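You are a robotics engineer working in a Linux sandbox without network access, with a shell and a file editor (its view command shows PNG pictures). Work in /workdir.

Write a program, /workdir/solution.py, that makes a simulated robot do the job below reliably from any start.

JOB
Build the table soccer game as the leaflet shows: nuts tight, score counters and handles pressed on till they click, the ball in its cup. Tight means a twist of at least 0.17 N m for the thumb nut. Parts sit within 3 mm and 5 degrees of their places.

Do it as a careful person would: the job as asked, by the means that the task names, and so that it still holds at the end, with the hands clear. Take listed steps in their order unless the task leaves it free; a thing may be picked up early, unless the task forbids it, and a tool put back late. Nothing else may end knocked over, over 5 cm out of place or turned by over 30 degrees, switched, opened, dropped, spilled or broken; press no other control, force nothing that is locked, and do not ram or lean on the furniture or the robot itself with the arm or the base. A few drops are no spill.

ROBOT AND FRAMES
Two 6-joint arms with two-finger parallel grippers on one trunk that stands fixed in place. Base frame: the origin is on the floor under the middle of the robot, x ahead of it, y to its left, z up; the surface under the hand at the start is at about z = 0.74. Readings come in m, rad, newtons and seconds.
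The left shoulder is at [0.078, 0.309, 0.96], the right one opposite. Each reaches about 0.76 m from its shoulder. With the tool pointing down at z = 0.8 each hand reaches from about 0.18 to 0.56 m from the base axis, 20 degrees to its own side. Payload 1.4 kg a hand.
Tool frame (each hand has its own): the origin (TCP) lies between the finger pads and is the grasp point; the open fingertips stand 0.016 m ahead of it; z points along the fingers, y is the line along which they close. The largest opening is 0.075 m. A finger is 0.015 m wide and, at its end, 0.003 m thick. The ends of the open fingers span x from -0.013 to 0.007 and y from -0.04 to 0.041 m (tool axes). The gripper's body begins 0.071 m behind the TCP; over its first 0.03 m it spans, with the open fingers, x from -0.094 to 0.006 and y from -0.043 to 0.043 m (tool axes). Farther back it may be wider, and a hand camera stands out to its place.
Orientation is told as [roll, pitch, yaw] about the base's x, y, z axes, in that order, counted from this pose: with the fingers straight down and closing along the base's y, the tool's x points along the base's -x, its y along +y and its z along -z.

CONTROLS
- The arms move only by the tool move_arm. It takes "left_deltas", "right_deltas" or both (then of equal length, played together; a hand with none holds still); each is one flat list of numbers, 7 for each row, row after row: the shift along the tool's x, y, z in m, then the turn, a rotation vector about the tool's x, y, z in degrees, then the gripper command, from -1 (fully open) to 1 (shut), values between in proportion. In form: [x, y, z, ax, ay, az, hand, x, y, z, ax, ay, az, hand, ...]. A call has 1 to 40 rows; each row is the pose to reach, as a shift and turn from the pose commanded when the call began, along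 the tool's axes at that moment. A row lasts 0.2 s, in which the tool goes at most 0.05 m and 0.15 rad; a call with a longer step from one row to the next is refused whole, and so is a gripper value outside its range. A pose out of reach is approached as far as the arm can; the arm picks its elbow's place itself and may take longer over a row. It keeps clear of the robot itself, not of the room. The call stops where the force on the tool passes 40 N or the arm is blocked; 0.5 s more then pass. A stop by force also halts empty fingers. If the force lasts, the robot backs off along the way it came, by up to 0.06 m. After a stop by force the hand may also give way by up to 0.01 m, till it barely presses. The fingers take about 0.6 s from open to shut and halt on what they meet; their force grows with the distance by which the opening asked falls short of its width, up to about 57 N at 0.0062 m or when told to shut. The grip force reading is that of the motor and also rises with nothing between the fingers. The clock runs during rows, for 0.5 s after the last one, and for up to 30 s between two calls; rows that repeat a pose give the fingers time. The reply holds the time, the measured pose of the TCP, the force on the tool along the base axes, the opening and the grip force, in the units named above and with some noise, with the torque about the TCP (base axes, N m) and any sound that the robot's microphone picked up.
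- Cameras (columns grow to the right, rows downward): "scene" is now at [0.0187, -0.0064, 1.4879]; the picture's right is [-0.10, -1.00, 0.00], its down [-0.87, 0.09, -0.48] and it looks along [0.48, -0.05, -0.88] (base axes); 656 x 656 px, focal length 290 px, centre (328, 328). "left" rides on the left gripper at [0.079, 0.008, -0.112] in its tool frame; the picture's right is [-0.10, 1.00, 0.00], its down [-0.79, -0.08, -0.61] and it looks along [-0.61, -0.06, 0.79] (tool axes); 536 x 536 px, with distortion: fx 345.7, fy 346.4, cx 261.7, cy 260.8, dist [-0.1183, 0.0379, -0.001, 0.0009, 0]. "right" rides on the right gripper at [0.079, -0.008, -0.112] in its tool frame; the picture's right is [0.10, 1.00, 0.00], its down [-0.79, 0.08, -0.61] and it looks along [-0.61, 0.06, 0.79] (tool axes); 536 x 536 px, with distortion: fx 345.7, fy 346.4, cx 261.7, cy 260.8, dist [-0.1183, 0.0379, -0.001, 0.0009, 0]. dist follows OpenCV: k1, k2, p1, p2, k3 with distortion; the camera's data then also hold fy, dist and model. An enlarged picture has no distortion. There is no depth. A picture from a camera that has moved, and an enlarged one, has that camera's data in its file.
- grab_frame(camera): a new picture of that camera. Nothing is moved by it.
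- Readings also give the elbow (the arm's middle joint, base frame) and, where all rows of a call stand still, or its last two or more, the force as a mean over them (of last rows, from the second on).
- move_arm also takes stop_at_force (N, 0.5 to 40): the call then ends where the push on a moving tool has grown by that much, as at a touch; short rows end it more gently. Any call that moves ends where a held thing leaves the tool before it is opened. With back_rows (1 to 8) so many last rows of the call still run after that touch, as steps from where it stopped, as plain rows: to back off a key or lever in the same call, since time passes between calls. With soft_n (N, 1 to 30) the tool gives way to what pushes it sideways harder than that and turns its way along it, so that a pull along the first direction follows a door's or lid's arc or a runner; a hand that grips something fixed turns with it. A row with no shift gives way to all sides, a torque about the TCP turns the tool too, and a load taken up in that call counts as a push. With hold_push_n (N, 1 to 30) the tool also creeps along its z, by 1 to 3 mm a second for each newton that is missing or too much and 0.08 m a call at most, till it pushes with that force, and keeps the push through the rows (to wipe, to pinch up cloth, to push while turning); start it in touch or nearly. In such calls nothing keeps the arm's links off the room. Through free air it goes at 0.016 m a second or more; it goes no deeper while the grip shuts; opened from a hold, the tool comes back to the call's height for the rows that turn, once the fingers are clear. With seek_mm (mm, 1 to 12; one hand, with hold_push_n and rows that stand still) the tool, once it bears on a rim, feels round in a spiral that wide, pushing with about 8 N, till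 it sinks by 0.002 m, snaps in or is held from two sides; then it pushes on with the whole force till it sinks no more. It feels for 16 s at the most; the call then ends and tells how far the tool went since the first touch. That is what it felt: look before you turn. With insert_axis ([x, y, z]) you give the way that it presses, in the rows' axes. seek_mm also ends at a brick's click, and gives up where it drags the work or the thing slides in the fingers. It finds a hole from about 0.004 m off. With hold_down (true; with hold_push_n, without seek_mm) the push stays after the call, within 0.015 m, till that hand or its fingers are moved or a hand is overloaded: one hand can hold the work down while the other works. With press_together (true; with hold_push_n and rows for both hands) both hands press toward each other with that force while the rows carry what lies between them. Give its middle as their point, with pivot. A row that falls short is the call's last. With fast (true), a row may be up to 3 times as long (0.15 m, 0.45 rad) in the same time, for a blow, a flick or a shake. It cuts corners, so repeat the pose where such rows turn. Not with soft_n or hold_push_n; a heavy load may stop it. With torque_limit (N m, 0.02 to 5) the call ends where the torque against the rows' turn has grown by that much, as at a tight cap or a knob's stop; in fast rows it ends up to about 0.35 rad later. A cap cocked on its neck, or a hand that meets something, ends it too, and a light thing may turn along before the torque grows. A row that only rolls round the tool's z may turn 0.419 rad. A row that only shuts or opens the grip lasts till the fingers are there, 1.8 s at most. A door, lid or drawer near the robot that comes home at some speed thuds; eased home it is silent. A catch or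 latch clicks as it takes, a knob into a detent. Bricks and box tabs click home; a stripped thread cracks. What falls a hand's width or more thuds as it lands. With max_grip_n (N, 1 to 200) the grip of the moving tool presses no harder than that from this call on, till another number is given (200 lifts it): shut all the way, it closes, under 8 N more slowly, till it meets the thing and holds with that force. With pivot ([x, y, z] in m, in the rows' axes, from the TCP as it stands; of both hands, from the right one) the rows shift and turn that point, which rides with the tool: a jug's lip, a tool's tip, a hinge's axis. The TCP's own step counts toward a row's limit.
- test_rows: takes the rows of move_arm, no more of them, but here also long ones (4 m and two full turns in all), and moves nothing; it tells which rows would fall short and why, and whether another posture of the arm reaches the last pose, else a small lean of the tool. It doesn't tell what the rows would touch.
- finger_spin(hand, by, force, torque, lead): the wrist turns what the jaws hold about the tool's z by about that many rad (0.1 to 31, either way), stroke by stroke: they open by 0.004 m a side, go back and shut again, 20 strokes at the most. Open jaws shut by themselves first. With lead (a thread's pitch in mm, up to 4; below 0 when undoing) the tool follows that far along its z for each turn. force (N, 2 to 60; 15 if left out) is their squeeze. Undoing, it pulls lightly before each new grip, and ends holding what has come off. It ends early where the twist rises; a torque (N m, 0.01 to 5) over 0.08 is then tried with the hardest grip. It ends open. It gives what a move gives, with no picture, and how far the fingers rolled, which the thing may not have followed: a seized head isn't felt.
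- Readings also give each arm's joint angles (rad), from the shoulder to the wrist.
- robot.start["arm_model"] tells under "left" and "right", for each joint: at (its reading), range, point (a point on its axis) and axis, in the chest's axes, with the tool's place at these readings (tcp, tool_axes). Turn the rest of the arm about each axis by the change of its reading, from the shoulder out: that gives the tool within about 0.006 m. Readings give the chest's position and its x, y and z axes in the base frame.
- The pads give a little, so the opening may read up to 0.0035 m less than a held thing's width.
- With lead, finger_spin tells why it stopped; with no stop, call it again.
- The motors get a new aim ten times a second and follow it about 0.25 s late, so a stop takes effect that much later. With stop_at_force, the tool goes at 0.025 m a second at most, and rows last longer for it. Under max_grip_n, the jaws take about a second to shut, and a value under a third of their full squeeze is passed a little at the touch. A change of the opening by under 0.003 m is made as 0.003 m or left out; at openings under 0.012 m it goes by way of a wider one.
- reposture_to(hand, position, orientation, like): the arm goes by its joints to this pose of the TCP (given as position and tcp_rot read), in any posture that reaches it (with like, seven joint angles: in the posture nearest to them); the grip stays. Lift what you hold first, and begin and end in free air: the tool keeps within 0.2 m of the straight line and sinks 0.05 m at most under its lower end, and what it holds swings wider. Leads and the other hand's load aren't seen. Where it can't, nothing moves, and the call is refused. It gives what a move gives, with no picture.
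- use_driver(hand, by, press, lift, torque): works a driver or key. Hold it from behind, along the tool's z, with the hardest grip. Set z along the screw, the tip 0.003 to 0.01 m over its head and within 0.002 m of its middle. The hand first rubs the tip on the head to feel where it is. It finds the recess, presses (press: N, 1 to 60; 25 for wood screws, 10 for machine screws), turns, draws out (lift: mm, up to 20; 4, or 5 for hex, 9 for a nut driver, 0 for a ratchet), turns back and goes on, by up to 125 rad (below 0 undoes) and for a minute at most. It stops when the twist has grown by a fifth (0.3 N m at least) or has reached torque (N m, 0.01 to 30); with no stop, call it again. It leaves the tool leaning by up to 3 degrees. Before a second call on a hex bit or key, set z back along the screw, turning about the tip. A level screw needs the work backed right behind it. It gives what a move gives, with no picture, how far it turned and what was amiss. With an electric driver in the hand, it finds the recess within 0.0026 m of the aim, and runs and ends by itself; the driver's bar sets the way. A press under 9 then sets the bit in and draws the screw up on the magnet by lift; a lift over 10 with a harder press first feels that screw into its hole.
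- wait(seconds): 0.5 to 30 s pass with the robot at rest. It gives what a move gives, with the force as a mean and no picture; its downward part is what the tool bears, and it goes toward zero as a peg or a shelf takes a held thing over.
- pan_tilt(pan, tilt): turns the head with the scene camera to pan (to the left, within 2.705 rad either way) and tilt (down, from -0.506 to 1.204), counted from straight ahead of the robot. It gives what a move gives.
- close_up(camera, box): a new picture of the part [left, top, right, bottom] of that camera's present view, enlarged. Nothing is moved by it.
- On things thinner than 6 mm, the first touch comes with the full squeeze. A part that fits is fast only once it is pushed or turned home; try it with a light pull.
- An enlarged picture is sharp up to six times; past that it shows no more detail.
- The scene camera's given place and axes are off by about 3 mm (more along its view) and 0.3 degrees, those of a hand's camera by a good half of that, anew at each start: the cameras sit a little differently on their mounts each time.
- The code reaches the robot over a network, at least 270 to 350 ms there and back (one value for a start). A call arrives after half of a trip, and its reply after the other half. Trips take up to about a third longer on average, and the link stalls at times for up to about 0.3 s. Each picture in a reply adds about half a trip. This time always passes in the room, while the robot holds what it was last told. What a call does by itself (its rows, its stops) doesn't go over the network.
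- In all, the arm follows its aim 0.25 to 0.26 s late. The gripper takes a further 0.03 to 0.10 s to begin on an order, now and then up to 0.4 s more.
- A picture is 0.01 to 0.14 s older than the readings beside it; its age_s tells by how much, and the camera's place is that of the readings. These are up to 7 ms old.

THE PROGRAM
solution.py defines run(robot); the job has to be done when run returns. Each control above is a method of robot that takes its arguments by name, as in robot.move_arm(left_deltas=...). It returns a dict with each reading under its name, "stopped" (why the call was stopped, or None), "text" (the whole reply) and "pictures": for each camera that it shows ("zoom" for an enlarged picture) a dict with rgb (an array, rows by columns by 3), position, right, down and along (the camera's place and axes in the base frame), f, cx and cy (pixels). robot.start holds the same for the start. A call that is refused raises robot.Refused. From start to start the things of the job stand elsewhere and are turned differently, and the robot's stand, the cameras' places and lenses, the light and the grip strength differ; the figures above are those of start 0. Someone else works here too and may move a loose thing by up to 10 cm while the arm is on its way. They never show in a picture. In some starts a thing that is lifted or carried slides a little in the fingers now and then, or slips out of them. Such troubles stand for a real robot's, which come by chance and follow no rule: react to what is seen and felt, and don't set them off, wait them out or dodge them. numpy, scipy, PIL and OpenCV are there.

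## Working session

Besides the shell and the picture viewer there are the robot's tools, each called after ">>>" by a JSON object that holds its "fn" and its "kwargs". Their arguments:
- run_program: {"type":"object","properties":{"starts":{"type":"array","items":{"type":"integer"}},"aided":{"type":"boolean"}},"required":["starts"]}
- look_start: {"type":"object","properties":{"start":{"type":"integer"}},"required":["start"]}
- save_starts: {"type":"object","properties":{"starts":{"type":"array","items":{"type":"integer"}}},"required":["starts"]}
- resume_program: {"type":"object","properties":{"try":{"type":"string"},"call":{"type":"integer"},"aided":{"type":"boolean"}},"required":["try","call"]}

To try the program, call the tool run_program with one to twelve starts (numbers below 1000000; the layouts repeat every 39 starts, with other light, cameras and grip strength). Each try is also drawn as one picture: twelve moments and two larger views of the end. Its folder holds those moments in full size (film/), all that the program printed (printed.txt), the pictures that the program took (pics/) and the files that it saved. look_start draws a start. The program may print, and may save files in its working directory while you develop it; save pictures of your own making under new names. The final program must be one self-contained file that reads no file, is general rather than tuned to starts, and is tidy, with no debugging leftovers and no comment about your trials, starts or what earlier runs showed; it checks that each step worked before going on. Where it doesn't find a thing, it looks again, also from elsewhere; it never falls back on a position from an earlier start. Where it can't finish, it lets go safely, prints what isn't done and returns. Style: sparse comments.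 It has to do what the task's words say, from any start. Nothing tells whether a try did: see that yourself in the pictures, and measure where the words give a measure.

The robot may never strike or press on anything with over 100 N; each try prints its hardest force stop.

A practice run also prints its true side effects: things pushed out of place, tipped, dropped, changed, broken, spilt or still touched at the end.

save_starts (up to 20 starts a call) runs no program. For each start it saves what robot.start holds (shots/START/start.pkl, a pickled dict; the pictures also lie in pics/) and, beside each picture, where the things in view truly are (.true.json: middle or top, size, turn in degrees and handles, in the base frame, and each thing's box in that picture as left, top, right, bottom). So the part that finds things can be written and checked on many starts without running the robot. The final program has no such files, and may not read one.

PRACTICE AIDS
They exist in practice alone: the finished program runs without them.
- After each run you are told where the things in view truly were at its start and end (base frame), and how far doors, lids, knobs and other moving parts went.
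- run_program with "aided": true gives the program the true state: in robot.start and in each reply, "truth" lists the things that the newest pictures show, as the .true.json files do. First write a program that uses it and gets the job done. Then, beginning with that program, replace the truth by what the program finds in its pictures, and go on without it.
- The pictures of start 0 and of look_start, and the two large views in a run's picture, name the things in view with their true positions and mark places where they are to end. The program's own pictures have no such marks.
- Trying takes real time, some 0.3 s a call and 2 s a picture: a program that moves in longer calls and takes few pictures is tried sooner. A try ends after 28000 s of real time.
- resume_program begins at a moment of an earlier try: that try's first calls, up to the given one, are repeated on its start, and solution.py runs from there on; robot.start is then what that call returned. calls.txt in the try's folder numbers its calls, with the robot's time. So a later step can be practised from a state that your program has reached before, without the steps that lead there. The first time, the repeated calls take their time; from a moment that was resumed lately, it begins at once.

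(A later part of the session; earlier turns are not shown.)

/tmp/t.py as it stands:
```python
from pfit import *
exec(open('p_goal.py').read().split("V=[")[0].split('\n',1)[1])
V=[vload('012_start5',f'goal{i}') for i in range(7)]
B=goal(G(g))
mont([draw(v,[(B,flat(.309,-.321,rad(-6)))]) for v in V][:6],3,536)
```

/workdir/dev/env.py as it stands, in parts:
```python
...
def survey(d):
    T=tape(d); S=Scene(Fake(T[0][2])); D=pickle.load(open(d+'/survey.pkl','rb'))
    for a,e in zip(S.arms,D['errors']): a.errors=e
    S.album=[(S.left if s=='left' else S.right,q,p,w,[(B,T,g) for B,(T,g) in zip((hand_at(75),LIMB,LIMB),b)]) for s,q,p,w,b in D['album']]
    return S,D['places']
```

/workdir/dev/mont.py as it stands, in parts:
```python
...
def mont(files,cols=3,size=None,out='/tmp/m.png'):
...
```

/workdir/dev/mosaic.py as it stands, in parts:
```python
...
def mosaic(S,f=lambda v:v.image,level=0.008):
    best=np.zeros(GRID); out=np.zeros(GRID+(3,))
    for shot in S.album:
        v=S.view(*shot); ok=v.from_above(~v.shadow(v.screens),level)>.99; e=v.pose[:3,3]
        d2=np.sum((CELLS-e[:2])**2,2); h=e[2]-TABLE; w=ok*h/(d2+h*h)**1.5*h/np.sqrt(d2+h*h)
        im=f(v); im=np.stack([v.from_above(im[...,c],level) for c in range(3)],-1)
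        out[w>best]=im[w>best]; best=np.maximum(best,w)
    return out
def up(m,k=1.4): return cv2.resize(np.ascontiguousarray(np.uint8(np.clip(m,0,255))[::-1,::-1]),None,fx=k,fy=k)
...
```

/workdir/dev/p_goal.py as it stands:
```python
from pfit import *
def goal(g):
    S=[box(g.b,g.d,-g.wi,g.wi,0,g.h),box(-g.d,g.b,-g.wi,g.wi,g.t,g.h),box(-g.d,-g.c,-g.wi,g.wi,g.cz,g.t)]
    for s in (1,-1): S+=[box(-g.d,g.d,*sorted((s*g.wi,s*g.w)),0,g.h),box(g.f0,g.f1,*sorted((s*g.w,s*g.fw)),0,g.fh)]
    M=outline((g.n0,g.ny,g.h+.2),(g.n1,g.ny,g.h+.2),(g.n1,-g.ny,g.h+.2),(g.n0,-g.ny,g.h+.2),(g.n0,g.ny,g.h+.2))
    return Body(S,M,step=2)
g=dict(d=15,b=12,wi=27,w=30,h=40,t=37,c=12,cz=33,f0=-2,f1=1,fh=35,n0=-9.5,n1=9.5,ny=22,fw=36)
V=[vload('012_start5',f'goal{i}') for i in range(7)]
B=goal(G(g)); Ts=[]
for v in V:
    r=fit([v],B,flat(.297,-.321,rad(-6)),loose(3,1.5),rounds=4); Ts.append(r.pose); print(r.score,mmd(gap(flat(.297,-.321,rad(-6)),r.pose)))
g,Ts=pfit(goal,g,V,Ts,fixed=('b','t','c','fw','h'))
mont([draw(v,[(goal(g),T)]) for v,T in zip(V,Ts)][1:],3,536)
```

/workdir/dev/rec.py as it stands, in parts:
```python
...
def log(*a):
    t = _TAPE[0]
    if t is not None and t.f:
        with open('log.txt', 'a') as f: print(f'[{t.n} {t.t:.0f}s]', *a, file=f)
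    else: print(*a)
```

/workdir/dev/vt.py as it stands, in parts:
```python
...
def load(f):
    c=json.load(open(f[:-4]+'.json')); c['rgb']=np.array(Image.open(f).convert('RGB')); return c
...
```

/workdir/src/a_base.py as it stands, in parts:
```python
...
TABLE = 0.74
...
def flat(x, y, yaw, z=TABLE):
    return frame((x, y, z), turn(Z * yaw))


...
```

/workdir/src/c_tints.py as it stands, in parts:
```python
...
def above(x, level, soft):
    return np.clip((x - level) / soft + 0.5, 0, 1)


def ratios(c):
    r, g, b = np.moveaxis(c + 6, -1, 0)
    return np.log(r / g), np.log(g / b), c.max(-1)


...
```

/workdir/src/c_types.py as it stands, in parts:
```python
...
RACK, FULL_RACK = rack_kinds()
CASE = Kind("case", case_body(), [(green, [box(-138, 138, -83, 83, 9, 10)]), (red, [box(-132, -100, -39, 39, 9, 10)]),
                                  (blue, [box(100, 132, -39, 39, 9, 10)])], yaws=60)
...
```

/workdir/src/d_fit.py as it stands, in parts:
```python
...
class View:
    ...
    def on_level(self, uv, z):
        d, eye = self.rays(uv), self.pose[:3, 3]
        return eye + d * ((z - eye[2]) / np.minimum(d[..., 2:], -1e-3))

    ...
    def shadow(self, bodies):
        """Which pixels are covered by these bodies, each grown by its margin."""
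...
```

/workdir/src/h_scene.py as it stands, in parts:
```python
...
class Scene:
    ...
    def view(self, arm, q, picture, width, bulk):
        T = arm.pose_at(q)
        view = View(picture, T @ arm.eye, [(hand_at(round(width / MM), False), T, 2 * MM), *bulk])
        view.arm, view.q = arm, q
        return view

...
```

```bash
cd /workdir && cat src/f_calib.py src/g_find.py src/h_scene.py; for f in build rec x3 env det mont; do echo "#### $f"; cat dev/$f.py; done
```

```text
# ---------------------------------------------------------------- calibration

PRIOR = np.r_[rad([0.8, 0.9, 1.2, 2.8, 2.8, 2.8]), 0.0015, 0.0015, 0.003, rad([0.2, 0.2, 0.2, 0.35, 0.45]), 0.003, 0.002]
ERRORS = len(PRIOR)
PLAY = rad([0.15, 0.08, 0.08, 0.12, 0.15, 0.15])


def sensitivity(arm, q, B):
    """How a pose B that is seen from this posture shifts and turns with each of the arm's errors."""
    axes, at, T = links(arm.side, q + arm.bend(q))
    R, eye = B[:3, :3], T @ arm.eye
    E = eye[:3, :3].T

    def turns(about, centres):
        return np.c_[np.cross(about, B[:3, 3] - centres) @ R, about @ R]

    def shifts(along):
        return np.c_[along @ R, np.zeros((len(along), 3))]

    return np.r_[turns(axes, at), shifts(E), turns(E, eye[:3, 3]), turns(np.array([X, Y]), at[0]), shifts([Z, axes[4]])].T


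class Calibration:
    """Each arm's joint offsets and camera mount, solved with the places of things that stand flat."""

    def __init__(self, arms):
        self.arms, self.places, self.sightings = list(arms), [], []
        self.spread = np.diag(np.tile(PRIOR, 2) ** 2)

    def landmark(self, T):
        self.places.append(np.array([T[0, 3], T[1, 3], yaw_of(T)]))
        self.spread = np.pad(self.spread, (0, 3))
        return len(self.places) - 1

    def pose(self, mark):
        return flat(*self.places[mark])

    def linear(self, arm, q, B, mark):
        A = np.zeros((6, len(self.spread)))
        k = ERRORS * self.arms.index(arm)
        A[:, k:k + ERRORS] = sensitivity(arm, q, B)
        if mark is not None:
            m = 2 * ERRORS + 3 * mark
            A[:3, m:m + 2], A[3:, m + 2] = -B[:2, :3].T, -B[2, :3]
        J = A[:, k:k + 6] * PLAY
        return A, J @ J.T + loose(0.15, 0.03)

    def doubt(self, view, B, mark=None):
        """The covariance of the pose at which a thing at B will appear in this view."""
        A, noise = self.linear(view.arm, view.q, B, mark)
        return 2 * (A @ self.spread @ A.T + noise)

    def add(self, view, found, mark):
        self.sightings.append(dict(arm=view.arm, q=view.q, seen=inv(view.pose) @ found.pose,
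                                   spread=4 * found.spread, mark=mark))
        for _ in range(4):
            x = np.concatenate([arm.errors for arm in self.arms] + self.places)
            H = np.diag(np.r_[np.tile(PRIOR, 2) ** -2.0, np.full(3 * len(self.places), 1e-2)])
            b = H @ np.r_[np.tile(USUAL, 2) - x[:2 * ERRORS], np.zeros(3 * len(self.places))]
            for s in self.sightings:
                arm = s["arm"]
                if "A" not in s or np.abs(arm.errors - s["errors"]).max() > 0.004:
                    B = arm.pose_at(s["q"]) @ arm.eye @ s["seen"]
                    A, noise = self.linear(arm, s["q"], B, s["mark"])
                    s.update(A=A, W=np.linalg.inv(noise + s["spread"]), x=x, errors=arm.errors, new="A" not in s,
                             miss=gap(self.pose(s["mark"]), B))
                A, n = s["A"], len(s["x"])
                miss = s["miss"] + A @ (x[:n] - s["x"])
                W = s["W"] / (1 if s.pop("new", False) else 1 + miss @ s["W"] @ miss / 25)
                H[:n, :n] += A.T @ W @ A
                b[:n] -= A.T @ W @ miss
            self.spread = np.linalg.inv(H)
            step = self.spread @ b
            x = x + step
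            self.arms[0].errors, self.arms[1].errors, places = np.split(x, [ERRORS, 2 * ERRORS])
            self.places = list(places.reshape(-1, 3))
            if np.abs(step).max() < 2e-4:
                break


# ---------------------------------------------------------------- finding things by colour

def spot(view, kind, free, rests=None, least=0.4, count=6):
    """Rough poses, the best first, at which a kind's colours show in the free pixels."""
    found = []
    for rest in range(len(kind.rests)) if rests is None else rests:
        plans = [view.from_above(tint(view.image) * free, level) for tint, level, _ in kind.stencils(rest, 0.0)]
        at = np.argwhere(sum(plans) > 0.6)
        if len(at) < 12:
            continue
        low, high = np.maximum(at.min(0) - 20, 0), at.max(0) + 20
        plans = [plan[low[0]:high[0], low[1]:high[1]] for plan in plans]
        yaws = kind.headings(rest)
        scores = np.array([sum(cv2.filter2D(plan, -1, stencil, borderType=cv2.BORDER_CONSTANT)
                               for plan, (*_, stencil) in zip(plans, kind.stencils(rest, yaw))) for yaw in yaws])
        best = scores.max(0)
        for i, j in np.argwhere((best > least) & (best == cv2.dilate(best, np.ones((13, 13))))):
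            pose = flat(*CELLS[low[0] + i, low[1] + j], yaws[scores[:, i, j].argmax()]) @ kind.rests[rest]
            found.append((best[i, j], pose))
    return sorted(found, key=lambda f: -f[0])[:count]


def find_landmark(view, kind, others=()):
    """The case or the full rack, in a picture whose camera may be some degrees off."""
    best = Fit(None)
    for _, T in spot(view, kind, ~view.shadow(view.screens), least=0.2, count=3):
        sight = T[:3, :3].T @ (T[:3, 3] - view.pose[:3, 3])
        spread = loose(4, 3.5)
        spread[:3, :3] += np.outer(sight, sight) * 0.04 ** 2
        found = fit([view], kind.body, T, spread, others, rounds=2)
        found = fit([view], kind.body, found.pose, spread / 2, others)
        best = max(best, found, key=lambda f: f.score * (f.count > 100))
        if best.score > 0.65:
            break
    return best


# ---------------------------------------------------------------- the scene

CRUISE = TABLE + 0.105
PARK = {"left": frame((0.3, 0.44, 0.97), DOWN), "right": frame((0.3, -0.44, 0.97), DOWN)}


class Trouble(Exception):
    pass


class Thing:
    def __init__(self, kind, pose):
        self.kind, self.body, self.pose = kind, kind.body, pose

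    def points(self, margin=0.0):
        low, high = self.body.low - margin, self.body.high + margin
        return put(self.pose, list(itertools.product(*zip(low, high))))


class Scene:
    """What is known of the table, and the ways to learn more."""

    def __init__(self, robot):
        self.arms = self.left, self.right = Arm(robot, "left"), Arm(robot, "right")
        self.calibration = Calibration(self.arms)
        self.things, self.album = [], []
        self.heights = np.zeros(GRID, np.float32)
        self.seen = np.zeros(GRID, np.float32)

    def other(self, arm):
        return self.right if arm is self.left else self.left

    def view(self, arm, q, picture, width, bulk):
        T = arm.pose_at(q)
        view = View(picture, T @ arm.eye, [(hand_at(round(width / MM), False), T, 2 * MM), *bulk])
        view.arm, view.q = arm, q
        return view

    def look(self, arm, points=None, keep=False):
        picture = arm.snap(points)
        shot = arm, arm.q, picture, arm.width, self.other(arm).bulk()
        self.album += [shot] * keep
        return self.view(*shot)

    def headroom(self, T, points):
        """How far these points of the tool stay above the cruising height and above all that is tall."""
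        P = put(T, points)
        i, j = np.clip(np.rint((P[:, :2] - CORNER) / CELL).astype(int), 0, np.array(GRID) - 1).T
        return (P[:, 2] - np.maximum(CRUISE, TABLE + self.heights[i, j] + 0.025)).min()

    def travel(self, arm, T, load=(), rest=2):
        """Up, across and down to a pose; load holds points of what is carried, in the tool's frame."""
        points = np.r_[arm.hand.corners, np.reshape(load, (-1, 3))]

        def raised(T):
            return arm.lifted(T, max(-self.headroom(T, points), 0))

        A, A2, B2 = arm.pose, raised(arm.pose), raised(T)
        path = [arm.reading_for(raised(arm.pose_at(q))) for q in np.linspace(*map(arm.reading_for, (A2, B2)), 12)]
        path = arm.paced(path)
        if norm(gap(A, A2)) > 0.003:
            path = arm.line(A, A2) + path
        if norm(gap(T, B2)) > 0.003:
            path += arm.line(B2, T)
        if not arm.exact and self.headroom(A, points) > 0:
            arm.anchor()
        if not arm.follow(path, rest=rest):
            raise Trouble("a move was cut short")

    def park(self, arm):
        if norm(gap(arm.pose, PARK[arm.side])[:3]) > 0.06:
            self.travel(arm, PARK[arm.side], rest=0)

    def discover(self, arm, kind, places):
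        """Looks for a landmark from here, and then over each of these places."""
        for place in [None, *places]:
            if place is not None:
                self.travel(arm, arm.viewpoints(np.array([*place, TABLE]), 0.36, (15, 30))[0])
            view = self.look(arm, keep=True)
            found = find_landmark(view, kind)
            if found.score > 0.6 and found.count > 250:
                mark = self.calibration.landmark(found.pose)
                self.calibration.add(view, found, mark)
                return mark
        raise Trouble(f"the {kind.name} was not found")

    def calibrate(self, arm, marks, count):
        """Looks at the landmarks from the postures that tell most about the arm's errors."""
        calibration, done = self.calibration, []
        for _ in range(count):
            offers = []
            for (mark, kind), (distance, x) in itertools.product(marks, ((0.25, -0.08), (0.3, 0.04), (0.38, 0), (0.45, 0))):
                B = calibration.pose(mark)
                for T in arm.viewpoints(B[:3, 3] + [x, 0, 0.03], distance, (0, 20, 40, 55), range(-180, 180, 30)):
                    q = arm.reading_for(T)
                    if self.headroom(T, arm.hand.corners) > 0.03 and all(np.abs(q - p).max() > 0.35 for p in done):
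                        A, noise = calibration.linear(arm, q, B, mark)
                        gain = np.linalg.slogdet(np.eye(6) + np.linalg.solve(noise + loose(0.3, 0.1), A @ calibration.spread @ A.T))[1]
                        offers.append((gain - 0.6 * np.abs(q - arm.q).max(), T, mark, kind))
            if not offers:
                return
            _, T, mark, kind = max(offers, key=lambda offer: offer[0])
            self.travel(arm, T)
            done.append(arm.q)
            view, B = self.look(arm, keep=True), calibration.pose(mark)
            found = fit([view], kind.body, B, calibration.doubt(view, B, mark))
            if found.score < 0.62:
                found = max(found, find_landmark(view, kind), key=lambda f: f.score)
            if found.score > 0.6 and found.count > 150:
                calibration.add(view, found, mark)
            log(arm.side, kind.name, mmd(gap(B, found.pose)), round(found.score, 2), round(found.count))

    def coverage(self, arm, T, P):
        q = np.einsum("nij,npi->npj", (T @ arm.eye)[:, :3, :3], P - (T @ arm.eye)[:, None, :3, 3])
        height, far = (T @ arm.eye)[:, 2, 3, None] - TABLE, norm(q, axis=2)
        x, y = q[..., 0] / np.abs(q[..., 2]), q[..., 1] / np.abs(q[..., 2])
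        return (q[..., 2] > 0) & (np.abs(x) < 0.7) & (y > -0.72) & (y < -0.08) & (far < 0.47) & (height > 0.62 * far)

    def sweep(self, arm, wanted, most):
        """Yields pictures that between them cover the wanted cells, as far as this arm can see them."""
        P = np.c_[CELLS[::8, ::8].reshape(-1, 2), np.full(CELLS[::8, ::8, 0].size, TABLE)]
        weight = np.float32(wanted[::8, ::8].ravel())
        P, weight = P[weight > 0], weight[weight > 0]
        targets = np.unique(np.round(P / 0.1), axis=0) * [0.1, 0.1, 0] + Z * TABLE
        T = np.array([T for p in targets for T in arm.viewpoints(p, 0.31, (5, 25, 40), range(-180, 180, 45))
                      if self.headroom(T, arm.hand.corners) > 0.02]).reshape(-1, 4, 4)
        covers = np.array([self.coverage(arm, t[None], P)[0] for t in T])
        for _ in range(most if len(T) else 0):
            gain = covers @ weight
            best = np.argmax(gain / (1.5 + np.abs(joints(arm.side, T) - arm.q).max(1)))
            if gain[best] < min(12, 0.2 * len(P)):
                return
            self.travel(arm, T[best])
            weight = weight * np.where(covers[best], 0.0, 1)
            yield self.look(arm, keep=True)
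#### build
import sys,glob
src=''.join(open(f).read() for f in sorted(glob.glob('/workdir/src/*.py')))
for f in sys.argv[1:]: src+=open(f'/workdir/dev/{f}.py').read()
open('/workdir/solution.py','w').write(src)
compile(src,'solution.py','exec')
print(len(src.splitlines()),'lines')
#### rec


# ======================== dev recorder
import pickle, time as _time, traceback
np.set_printoptions(precision=2, suppress=True, linewidth=190)


class Tape:
    def __init__(s, robot):
        s.r, s.start, s.Refused, s.n, s.t = robot, robot.start, robot.Refused, 0, 0.0
        s.f = getattr(robot, 'replay', False) is not True; s.k = 0
        s.keep('start', {}, robot.start); _TAPE[0] = s

    def keep(s, name, k, r, rgb=False):
        if s.f:
            if isinstance(r, dict):
                r = dict(r, pictures={c: {a: b for a, b in p.items() if a != 'rgb' or rgb} for c, p in r.get('pictures', {}).items()})
            with open(f'tape{s.k // 150:02d}.pkl', 'ab') as f: pickle.dump((name, k, r), f)
            s.k += 1

    def __getattr__(s, name):
        def call(**k):
            try:
                r = getattr(s.r, name)(**k)
            except s.Refused as e:
                s.keep(name, k, str(e)); log('REFUSED', name, e); raise
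            s.n += 1; s.t = r.get('time', s.t); s.keep(name, k, r)
            if r.get('stopped'): log('STOPPED', name, r['stopped'])
            if 'out of reach' in r.get('text', ''): log([l for l in r['text'].split('\n') if 'out of reach' in l])
            for key in r:
                if 'sound' in key or 'heard' in key: log(key, r[key])
            return r
        return call


def mmd(g): return np.r_[np.asarray(g[:3]) * 1000, np.degrees(g[3:])]
def truth(r, name): return [t for t in r.get('truth', []) if name in t['name']]
_TAPE = [None]
def log(*a):
    t = _TAPE[0]
    if t is not None and t.f:
        with open('log.txt', 'a') as f: print(f'[{t.n} {t.t:.0f}s]', *a, file=f)
    else: print(*a)
#### x3
def run(robot):
    robot = Tape(robot)
    S = Scene(robot); L, R = S.arms; cal = S.calibration
    S.park(L)
    case = S.discover(R, CASE, [(0.45, -0.15), (0.45, -0.35), (0.45, 0.0)])
    S.calibrate(R, [(case, CASE)], 7)
    print(np.degrees(R.errors[:6]), mmd(R.errors[6:]), cal.places[case] * [1000, 1000, 57.3], robot.t)
    def unseen():
        w = (CELLS[..., 0] > 0.15) & (np.minimum(*(norm(CELLS - BASE[s][:2], axis=2) for s in BASE)) < 0.76) & (np.abs(CELLS[..., 1]) < 0.62)
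        P = np.c_[CELLS.reshape(-1, 2), np.full(w.size, TABLE)]
        for arm, q, *_ in S.album: w &= ~S.coverage(arm, arm.pose_at(q)[None], P)[0].reshape(GRID)
        return w
    print(len(list(S.sweep(R, unseen() & (CELLS[..., 1] < 0), 8))), robot.t)
    S.park(R)
    rack = S.discover(L, FULL_RACK, [(0.42, 0.42), (0.58, 0.42), (0.45, 0.2)])
    S.calibrate(L, [(case, CASE), (rack, FULL_RACK)], 9)
    print(np.degrees(L.errors[:6]), mmd(L.errors[6:]), cal.places[case] * [1000, 1000, 57.3], cal.places[rack] * [1000, 1000, 57.3], robot.t)
    print(np.degrees(R.errors[:6]), mmd(R.errors[6:]))
    print(len(list(S.sweep(L, unseen(), 8))), robot.t)
    S.park(L)
    pickle.dump(dict(errors=[a.errors for a in S.arms], places=cal.places, album=[(a.side, q, p, w, [(T, g) for _, T, g in b]) for a, q, p, w, b in S.album]), open('survey.pkl', 'wb'))
#### env
import sys,glob,json,pickle,os,time
sys.path.insert(0,'/workdir/dev')
from PIL import Image
from mont import mont
for _f in sorted(glob.glob('/workdir/src/*.py'))+['/workdir/dev/rec.py']: exec(compile(open(_f).read(),_f,'exec'))
def tape(d):
    out=[]
    for g in sorted(glob.glob(d+'/tape*.pkl')):
        f=open(g,'rb')
        while True:
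            try: out.append(pickle.load(f))
            except Exception: break
    for c,p in out[0][2]['pictures'].items():
        if os.path.exists(f'{d}/pics/000_{c}.png'): p['rgb']=np.array(Image.open(f'{d}/pics/000_{c}.png').convert('RGB'))
    pics=iter(sorted((p for p in glob.glob(d+'/pics/*_zoom.png')),key=lambda p:int(os.path.basename(p).split('_')[0])))
    for name,k,r in out:
        if name=='close_up' and isinstance(r,dict): r['pictures']['zoom']['file']=next(pics,None)
    return out
def rgb(p): return dict(p,rgb=np.array(Image.open(p['file']).convert('RGB')))
class End(BaseException): pass
class Replay:
    replay=True
    class Refused(Exception): pass
    def __init__(s,d,stop=None): s.T=tape(d); s.start=s.T[0][2]; s.i=0; s.stop=stop; s.warned=False
    def __getattr__(s,name):
        def call(**k):
            s.i+=1
            if s.i>=len(s.T) or s.i==s.stop: raise End()
            n,k0,r=s.T[s.i]
            if n!=name: print('DIVERGED at',s.i,n,name); raise End()
            if isinstance(r,str): raise s.Refused(r)
            if n=='close_up': r=dict(r,pictures={'zoom':rgb(r['pictures']['zoom'])})
            return r
        return call
def draw(view,items,k=1):
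    im=cv2.resize(view.rgb,None,fx=k,fy=k,interpolation=cv2.INTER_CUBIC)
    for n,(B,T) in enumerate(items):
        i,_=B.seen(put(inv(T),view.pose[:3,3])); i=i[put(inv(view.pose)@T,B.p[i])[:,2]>0.02]
        a=(view.pixels(put(T,B.p[i]-B.dir[i]*B.length[i,None]*.3))+.5)*k-.5; b=(view.pixels(put(T,B.p[i]+B.dir[i]*B.length[i,None]*.3))+.5)*k-.5
        for p,q in zip(a,b):
            if np.abs(np.r_[p,q]).max()<5000: cv2.line(im,tuple((p*16).astype(int)),tuple((q*16).astype(int)),[(0,255,255),(255,0,255),(255,255,0)][n%3],1,cv2.LINE_AA,4)
    return im
class Fake:
    replay=True
    class Refused(Exception): pass
    def __init__(s,start): s.start=start
def survey(d):
    T=tape(d); S=Scene(Fake(T[0][2])); D=pickle.load(open(d+'/survey.pkl','rb'))
    for a,e in zip(S.arms,D['errors']): a.errors=e
    S.album=[(S.left if s=='left' else S.right,q,p,w,[(B,T,g) for B,(T,g) in zip((hand_at(75),LIMB,LIMB),b)]) for s,q,p,w,b in D['album']]
    return S,D['places']
#### det
from env import *
KINDS=[GOAL,RAIL,HANDLE,NUT,RING,BALL,*COUNTERS]
def overlap(view,kind,T,free):
    own=view.shadow([(kind.body,T,0)]); near=view.shadow([(kind.body,T,.005)])&free
    t=kind.patches[0][0](view.image[near]); o=own[near]
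    return (t*o).sum()/max(np.maximum(t,o).sum(),1), (own&free).sum()/max(own.sum(),1)
def resting(T,mm,deg,z=2,tilt=.7):
    R=np.kron(np.eye(2),T[:3,:3]); return R.T@loose([mm,mm,z],[tilt,tilt,deg])@R
if __name__=='__main__':
  out={}
  for k in sys.argv[1:]:
    S,P=survey(f'/workdir/runs/013_start{k}'); fixed=[(CASE.body,flat(*P[0]),.003),(FULL_RACK.body,flat(*P[1]),.003)]; t0=time.time(); found=[]
    for n,shot in enumerate(S.album):
        v=S.view(*shot); free=~v.shadow(v.screens+fixed)
        for K in KINDS:
            for s,T in spot(v,K,free,rests=[1] if K in COUNTERS else [0],least=.4):
                f=fit([v],K.body,T,resting(T,4,6 if K.yaws>1 else .01),fixed,K.tint,rounds=2)
                found.append((K.name,n,s,f.score,f.count,*overlap(v,K,f.pose,free),f.pose))
    print(k,len(found),time.time()-t0); pickle.dump(found,open(f'/tmp/det{k}.pkl','wb'))
#### mont
import sys
from PIL import Image, ImageDraw
def mont(files,cols=3,size=None,out='/tmp/m.png'):
    ims=[Image.open(f).convert('RGB') if isinstance(f,str) else Image.fromarray(f) for f in files]
    if size: ims=[im.resize((size,int(size*im.height/im.width)),Image.LANCZOS) for im in ims]
    w=max(i.width for i in ims);h=max(i.height for i in ims)
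    W=Image.new('RGB',(w*min(cols,len(ims)),h*((len(ims)+cols-1)//cols)))
    for i,im in enumerate(ims):
        if isinstance(files[i],str): ImageDraw.Draw(im).text((3,3),files[i].split('/')[-1],fill=(255,255,0))
        W.paste(im,((i%cols)*w,(i//cols)*h))
    W.save(out)
if __name__=='__main__':
    mont(sys.argv[3:],int(sys.argv[1]),int(sys.argv[2]) or None)
```

View /workdir/start0/pics/000_scene.png

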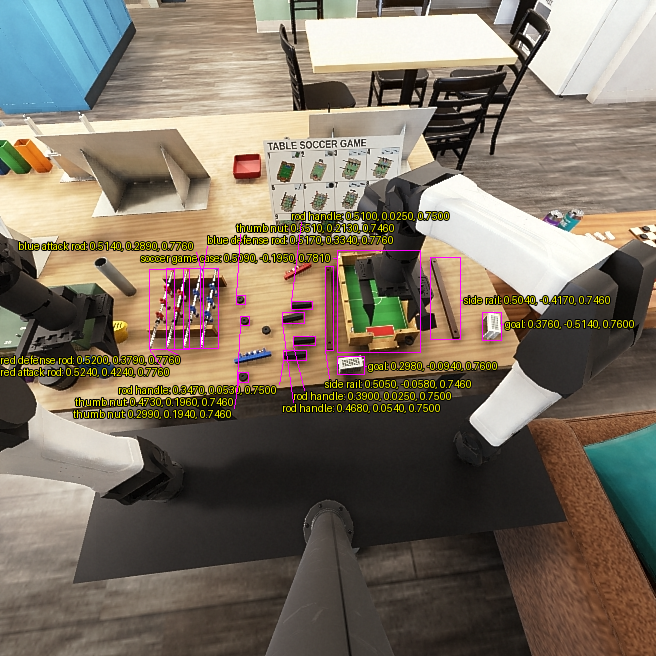

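```bash
cd /workdir && ls runs runs/013_start0 | head -60; ls shots/0 shots/0/pics; cat shots/0/pics/000_scene.true.json | python3 -c "
import json,sys
d=json.load(sys.stdin)
for t in (d if isinstance(d,list) else d.get('things',d)): print(t)
" | cut -c1-330
```

```text
runs:
002_start1
003_start0
004_start0
005_start0
006_start1
006_start2
006_start3
006_start4
007_start0
009_start5
009_start9
010_start9
011_start9
012_start5
013_start0
013_start10
013_start13
013_start15
013_start16
013_start26
013_start3
013_start6

runs/013_start0:
calls.txt
film
film.png
pics
printed.txt
solution.py
survey.pkl
tape00.pkl
shots/0:
pics
start.pkl

shots/0/pics:
000_left.json
000_left.png
000_left.true.json
000_right.json
000_right.png
000_right.true.json
000_scene.json
000_scene.png
000_scene.true.json
{'name': 'soccer game case', 'centre': [0.509, -0.195, 0.781], 'size': [0.19, 0.351, 0.082], 'yaw': -90.0, 'tilt': 0, 'foot_top_z': [0.74, 0.821], 'box': [337, 250, 420, 352]}
{'name': 'red defense rod', 'centre': [0.52, 0.379, 0.776], 'size': [0.054, 0.011, 0.272], 'yaw': -87.0, 'tilt': 90, 'foot_top_z': [0.749, 0.803], 'box': [166, 268, 189, 349]}
{'name': 'blue attack rod', 'centre': [0.514, 0.289, 0.776], 'size': [0.054, 0.011, 0.272], 'yaw': -95.0, 'tilt': 90, 'foot_top_z': [0.749, 0.803], 'box': [200, 268, 218, 348]}
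{'name': 'red attack rod', 'centre': [0.524, 0.424, 0.776], 'size': [0.054, 0.011, 0.272], 'yaw': -95.0, 'tilt': 90, 'foot_top_z': [0.749, 0.803], 'box': [149, 269, 174, 349]}
{'name': 'blue defense rod', 'centre': [0.517, 0.334, 0.776], 'size': [0.054, 0.011, 0.272], 'yaw': -87.0, 'tilt': 90, 'foot_top_z': [0.749, 0.803], 'box': [183, 268, 203, 348]}
{'name': 'goal', 'centre': [0.298, -0.094, 0.76], 'size': [0.072, 0.03, 0.04], 'yaw': 92.0, 'tilt': 0, 'foot_top_z': [0.74, 0.78], 'box': [337, 356, 364, 374]}
{'name': 'side rail', 'centre': [0.505, -0.058, 0.746], 'size': [0.018, 0.3, 0.012], 'yaw': -95.0, 'tilt': 0, 'foot_top_z': [0.74, 0.752], 'box': [325, 266, 333, 350]}
{'name': 'goal', 'centre': [0.376, -0.514, 0.76], 'size': [0.072, 0.03, 0.04], 'yaw': 162.0, 'tilt': 0, 'foot_top_z': [0.74, 0.78], 'box': [482, 312, 501, 340]}
{'name': 'side rail', 'centre': [0.504, -0.417, 0.746], 'size': [0.018, 0.3, 0.012], 'yaw': -93.0, 'tilt': 0, 'foot_top_z': [0.74, 0.752], 'box': [430, 257, 460, 339]}
{'name': 'rod handle', 'centre': [0.347, 0.053, 0.75], 'size': [0.02, 0.02, 0.062], 'yaw': 179.0, 'tilt': 90, 'foot_top_z': [0.74, 0.76], 'box': [283, 350, 306, 360]}
{'name': 'thumb nut', 'centre': [0.551, 0.213, 0.746], 'size': [0.025, 0.024, 0.012], 'yaw': 43.0, 'tilt': 0, 'foot_top_z': [0.74, 0.752], 'box': [236, 295, 245, 304]}
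{'name': 'rod handle', 'centre': [0.39, 0.025, 0.75], 'size': [0.02, 0.02, 0.062], 'yaw': 0.0, 'tilt': 90, 'foot_top_z': [0.74, 0.76], 'box': [293, 336, 315, 345]}
{'name': 'thumb nut', 'centre': [0.473, 0.196, 0.746], 'size': [0.025, 0.024, 0.012], 'yaw': -85.0, 'tilt': 0, 'foot_top_z': [0.74, 0.752], 'box': [240, 316, 249, 325]}
{'name': 'rod handle', 'centre': [0.468, 0.054, 0.75], 'size': [0.02, 0.02, 0.062], 'yaw': -172.0, 'tilt': 90, 'foot_top_z': [0.74, 0.76], 'box': [282, 312, 304, 323]}
{'name': 'thumb nut', 'centre': [0.299, 0.194, 0.746], 'size': [0.025, 0.024, 0.012], 'yaw': 44.0, 'tilt': 0, 'foot_top_z': [0.74, 0.752], 'box': [238, 372, 248, 382]}
{'name': 'rod handle', 'centre': [0.51, 0.025, 0.75], 'size': [0.02, 0.02, 0.062], 'yaw': 0.0, 'tilt': 90, 'foot_top_z': [0.74, 0.76], 'box': [291, 301, 312, 309]}
```

```bash
cd /workdir/dev && cat mosaic.py; cat t.py; cat pfit.py
```

```text
from env import *
def mosaic(S,f=lambda v:v.image,level=0.008):
    best=np.zeros(GRID); out=np.zeros(GRID+(3,))
    for shot in S.album:
        v=S.view(*shot); ok=v.from_above(~v.shadow(v.screens),level)>.99; e=v.pose[:3,3]
        d2=np.sum((CELLS-e[:2])**2,2); h=e[2]-TABLE; w=ok*h/(d2+h*h)**1.5*h/np.sqrt(d2+h*h)
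        im=f(v); im=np.stack([v.from_above(im[...,c],level) for c in range(3)],-1)
        out[w>best]=im[w>best]; best=np.maximum(best,w)
    return out
def up(m,k=1.4): return cv2.resize(np.ascontiguousarray(np.uint8(np.clip(m,0,255))[::-1,::-1]),None,fx=k,fy=k)
def classes(v):
    c=v.image; o=np.full(c.shape,90.)
    for t,col in ((dark,(0,0,0)),(white,(255,255,255)),(brown,(200,0,200)),(orange,(255,200,0)),(red,(255,0,0)),(blue,(0,80,255)),(green,(0,200,0))):
        a=t(c)[...,None]; o=o*(1-a)+a*col
    return o
if __name__=='__main__':
    ims=[]
    for k in sys.argv[1:]:
        S,P=survey(f'/workdir/runs/013_start{k}'); ims+=[up(mosaic(S)),up(mosaic(S,classes))]
    mont(ims,2)
from env import *
for k in sys.argv[1:]:
    F=pickle.load(open(f'/tmp/det{k}.pkl','rb')); groups=[]
    for f in sorted(F,key=lambda f:-f[3]*f[5]):
        for g in groups:
            if g[0][0]==f[0] and norm(g[0][-1][:2,3]-f[-1][:2,3])<(.05 if 'rail' in f[0] else .015): g.append(f); break
        else: groups.append([f])
    print('start',k)
    for g in sorted(groups,key=lambda g:(g[0][0],-sum(f[3]*f[5] for f in g))):
        if len(g)>1 or g[0][3]*g[0][5]>.45: print(f'{g[0][0]:20s}',(g[0][-1][:2,3]*1000).round(),len(g),'med',np.median([f[2:7] for f in g],0),'best',np.array(g[0][2:7]))
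from env import *
def vload(d,t):
    p=pickle.load(open(f'/workdir/runs/{d}/v_{t}.pkl','rb')); return View(p,p['pose'],[(hand_at(round(p['width']*1000),False),p['tool'],.003)])
class G(dict):
    __getattr__=dict.__getitem__
def pfit(model,g,views,Ts,fixed=(),blurs=(5,4,3,2.5,2,1.5,1.2,1,1),tint=None,others=(),prior=loose(3,1)):
    g=G(g); keys=[k for k in g if k not in fixed]; n=len(keys); T0=list(Ts); Ts=list(Ts); W=np.linalg.inv(prior)
    for blur in blurs:
        B=model(g); dP=[]
        for k in keys:
            for e in (0.01,-0.01,0.003,-0.003):
                g2=G(g); g2[k]+=e; B2=model(g2)
                if len(B2.p)==len(B.p): break
            dP.append((B2.p-B.p)/e if len(B2.p)==len(B.p) else 0*B.p)
        dP=np.array(dP); H=np.zeros((n+6*len(views),)*2); H[:n,:n]=np.eye(n)*0.3; b=np.zeros(len(H)); rms=[]
        for j,v in enumerate(views):
            sl=slice(n+6*j,n+6*j+6); H[sl,sl]+=W; b[sl]-=W@gap(T0[j],Ts[j])
            i,uv,nr,rim,J,w=edge_samples(v,B,Ts[j],others)
            pl,pw=edge_candidates(v,uv,nr,B.kind[i]==2,rim,int(3*blur+4),tint)
            like=pw*np.exp(-.5*(pl/blur)**2); like/=like.sum(1,keepdims=True)+.15; like*=w[:,None]
            A=np.zeros((len(i),len(H))); A[:,:n]=np.einsum('kid,id->ik',dP[:,i],J[:,:3]); A[:,sl]=J
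            H+=A.T@(A*like.sum(1)[:,None]); b+=A.T@(like*pl).sum(1); rms.append(like.sum()/w.sum())
        x=np.linalg.solve(H,b)
        for k,d in zip(keys,x): g[k]+=d
        Ts=[nudge(T,x[n+6*j:n+6*j+6]) for j,T in enumerate(Ts)]
    print(np.round(rms,2)); print({k:round(float(v),2) for k,v in g.items()})
    for a,T in zip(T0,Ts): print(mmd(gap(a,T)))
    return g,Ts
```

```bash
cd /workdir/dev && OMP_NUM_THREADS=1 python3 -c "
from mosaic import *
ims=[]
for k in (0,3,6,10,13,15,16,26):
    S,P=survey(f'/workdir/runs/013_start{k}'); ims+=[up(mosaic(S),1.2)]
mont(ims,2)
"
```

```text
(no output)
```

View /tmp/m.png

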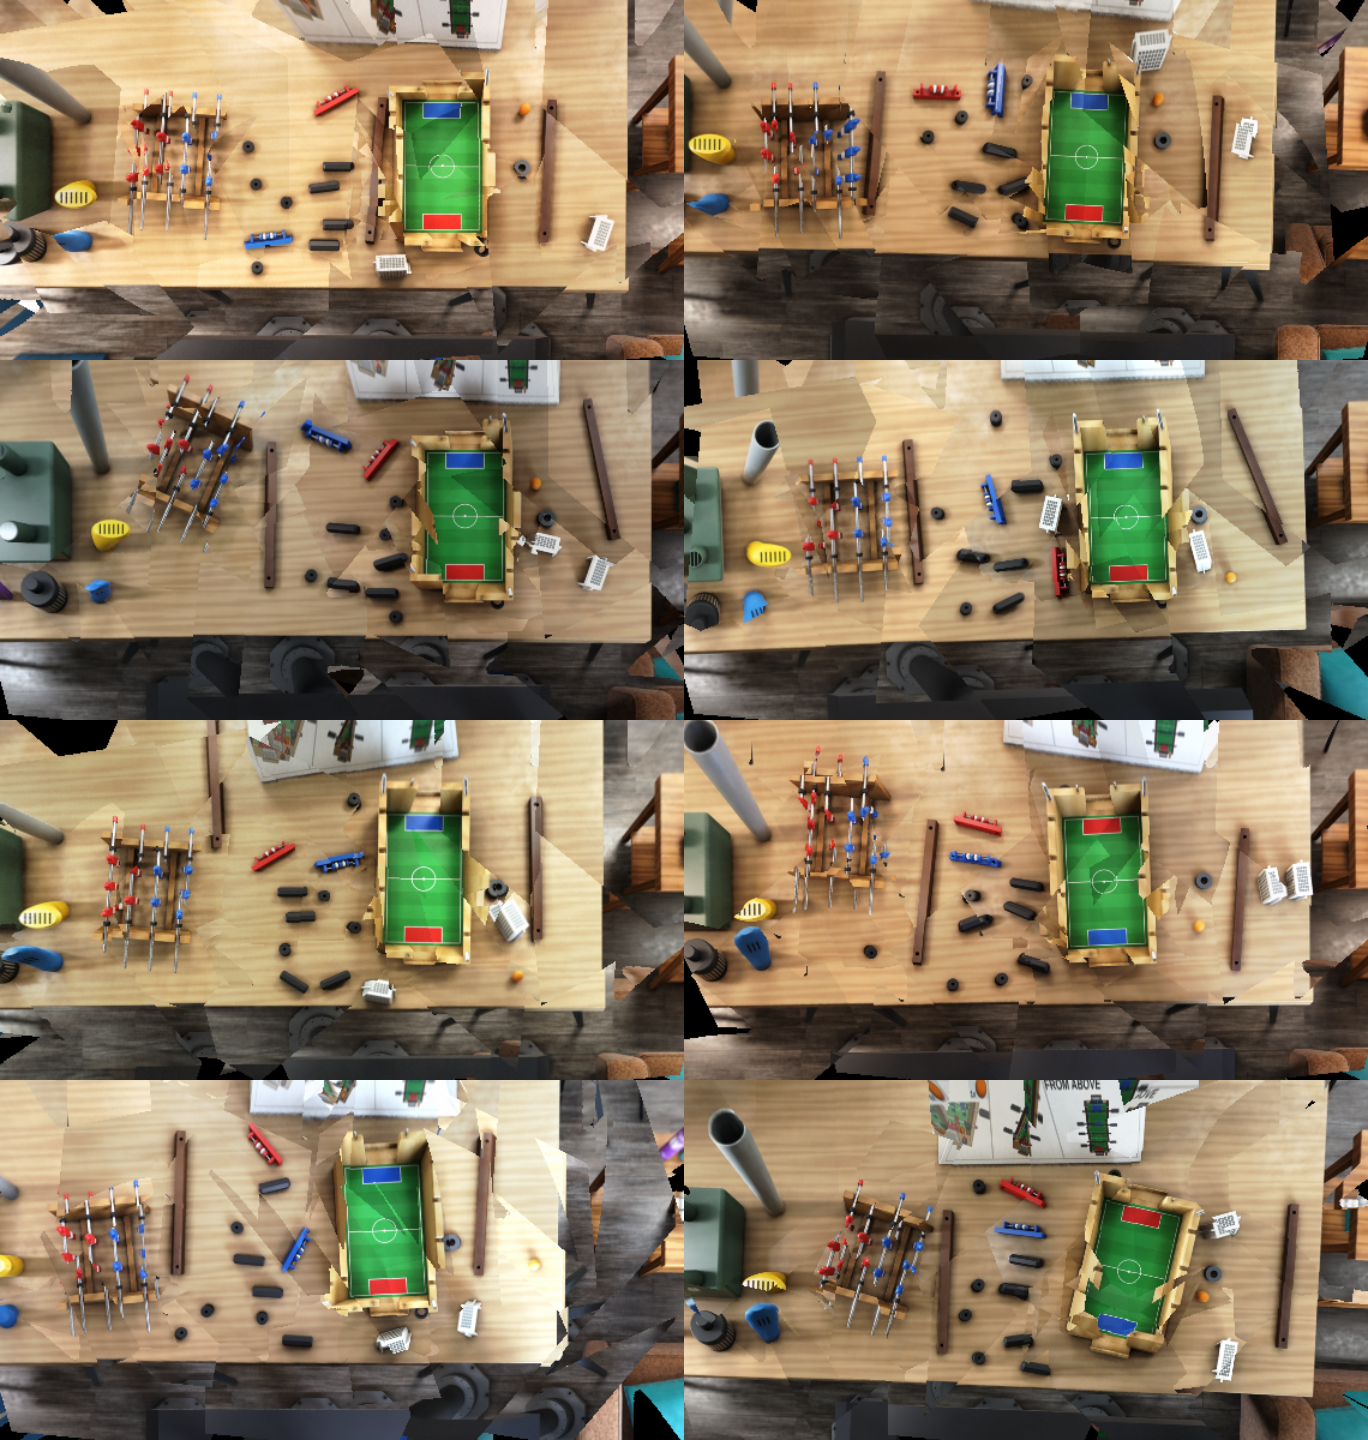

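```bash
cd /workdir/dev && cat > t.py <<'E'
from env import *
for k in (0,3,6,10,13,15,16,26):
    S,P=survey(f'/workdir/runs/013_start{k}'); fixed=[(CASE.body,flat(*P[0]),.003),(FULL_RACK.body,flat(*P[1]),.003)]
    F=pickle.load(open(f'/tmp/det{k}.pkl','rb')) if os.path.exists(f'/tmp/det{k}.pkl') else []
    rows={'left':[],'right':[]}
    for shot in S.album:
        v=S.view(*shot); free=~v.shadow(v.screens+fixed); uv=np.argwhere(free)[::37]; p=v.on_level(uv[:,::-1],TABLE)
        ok=(p[:,0]>.3)&(p[:,0]<.68)&(np.abs(p[:,1]+.1)<.42)
        if ok.sum()>300:
            rg,gb,l=ratios(v.image[uv[ok,0],uv[ok,1]]); rows[v.arm.side].append([np.median(rg),np.median(gb),np.median(l)])
    print(k,*[(s,np.percentile(r,[5,50,95],axis=0).T.ravel()) for s,r in rows.items()])
E
OMP_NUM_THREADS=1 python3 t.py | sed 's/array//g; s/  */ /g'
```

```text
0 ('left', ([ 0.13, 0.18, 0.29, 0.27, 0.32, 0.37, 177.86, 228.25, 249.6 ])) ('right', ([ 0.16, 0.2 , 0.28, 0.22, 0.31, 0.35, 162.36, 207.27, 218.44]))
3 ('left', ([ 0.17, 0.24, 0.26, 0.28, 0.32, 0.37, 161.63, 200.02, 216.38])) ('right', ([ 0.16, 0.21, 0.27, 0.29, 0.32, 0.38, 127.61, 178.49, 216.14]))
6 ('left', ([ 0.12, 0.14, 0.16, 0.19, 0.21, 0.27, 129.54, 164.76, 188.12])) ('right', ([ 0.18, 0.19, 0.23, 0.22, 0.24, 0.28, 114.17, 142.72, 167.27]))
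10 ('left', ([ 0.15, 0.17, 0.21, 0.23, 0.26, 0.32, 138.47, 192.1 , 216.03])) ('right', ([ 0.07, 0.12, 0.15, 0.18, 0.22, 0.26, 138.43, 161.43, 208.63]))
13 ('left', ([ 0.1 , 0.15, 0.2 , 0.28, 0.32, 0.37, 159.08, 190.52, 203.14])) ('right', ([ 0.08, 0.14, 0.2 , 0.23, 0.27, 0.33, 158.18, 196.12, 230.15]))
15 ('left', ([ 0.21, 0.24, 0.29, 0.27, 0.32, 0.36, 147.58, 197.18, 213.97])) ('right', ([ 0.15, 0.21, 0.24, 0.21, 0.25, 0.29, 150.76, 180.06, 213. ]))
16 ('left', ([ 0.11, 0.14, 0.17, 0.15, 0.18, 0.2 , 152.68, 185.9 , 212.5 ])) ('right', ([ 0.04, 0.12, 0.16, 0.09, 0.18, 0.2 , 155.16, 201.58, 235.29]))
26 ('left', ([ 0.18, 0.2 , 0.23, 0.26, 0.28, 0.39, 132.06, 148.05, 181.1 ])) ('right', ([ 0.15, 0.17, 0.19, 0.21, 0.25, 0.31, 138.21, 164.22, 198.85]))
```

```bash
cd /workdir/dev && cat > t.py <<'E'
from env import *
WOOD=np.float32([190,158,122])
def wood(c):
    rg,gb,light=ratios(c)
    return above(-np.abs(rg-0.17),-0.2,.05)*above(-np.abs(gb-.24),-.23,.05)*above(light,90,20)*above(gb-rg,-.06,.04)
def levelled(image):
    small=cv2.resize(image,(67,67),interpolation=cv2.INTER_AREA); w=wood(small)[...,None]
    for _ in range(3):
        ground=(cv2.GaussianBlur(small*w,(0,0),5)+.003*WOOD)/(cv2.GaussianBlur(w,(0,0),5)[...,None]+.003)
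        w=wood(small)[...,None]*np.exp(-np.sum((np.log((small+6)/(ground+6))/.2)**2,2,keepdims=True))
    return image*cv2.resize(np.float32(WOOD/ground),image.shape[1::-1])
ims=[]
for k,ns in ((16,(2,5,9,11)),(6,(3,9,20,24))):
    S,P=survey(f'/workdir/runs/013_start{k}')
    vs=[S.view(*S.album[n]) for n in ns]
    ims+=[v.rgb for v in vs]+[np.uint8(np.clip(levelled(v.image),0,255)) for v in vs]
mont(ims,4,340)
E
OMP_NUM_THREADS=1 python3 t.py
```

```text
(no output)
```

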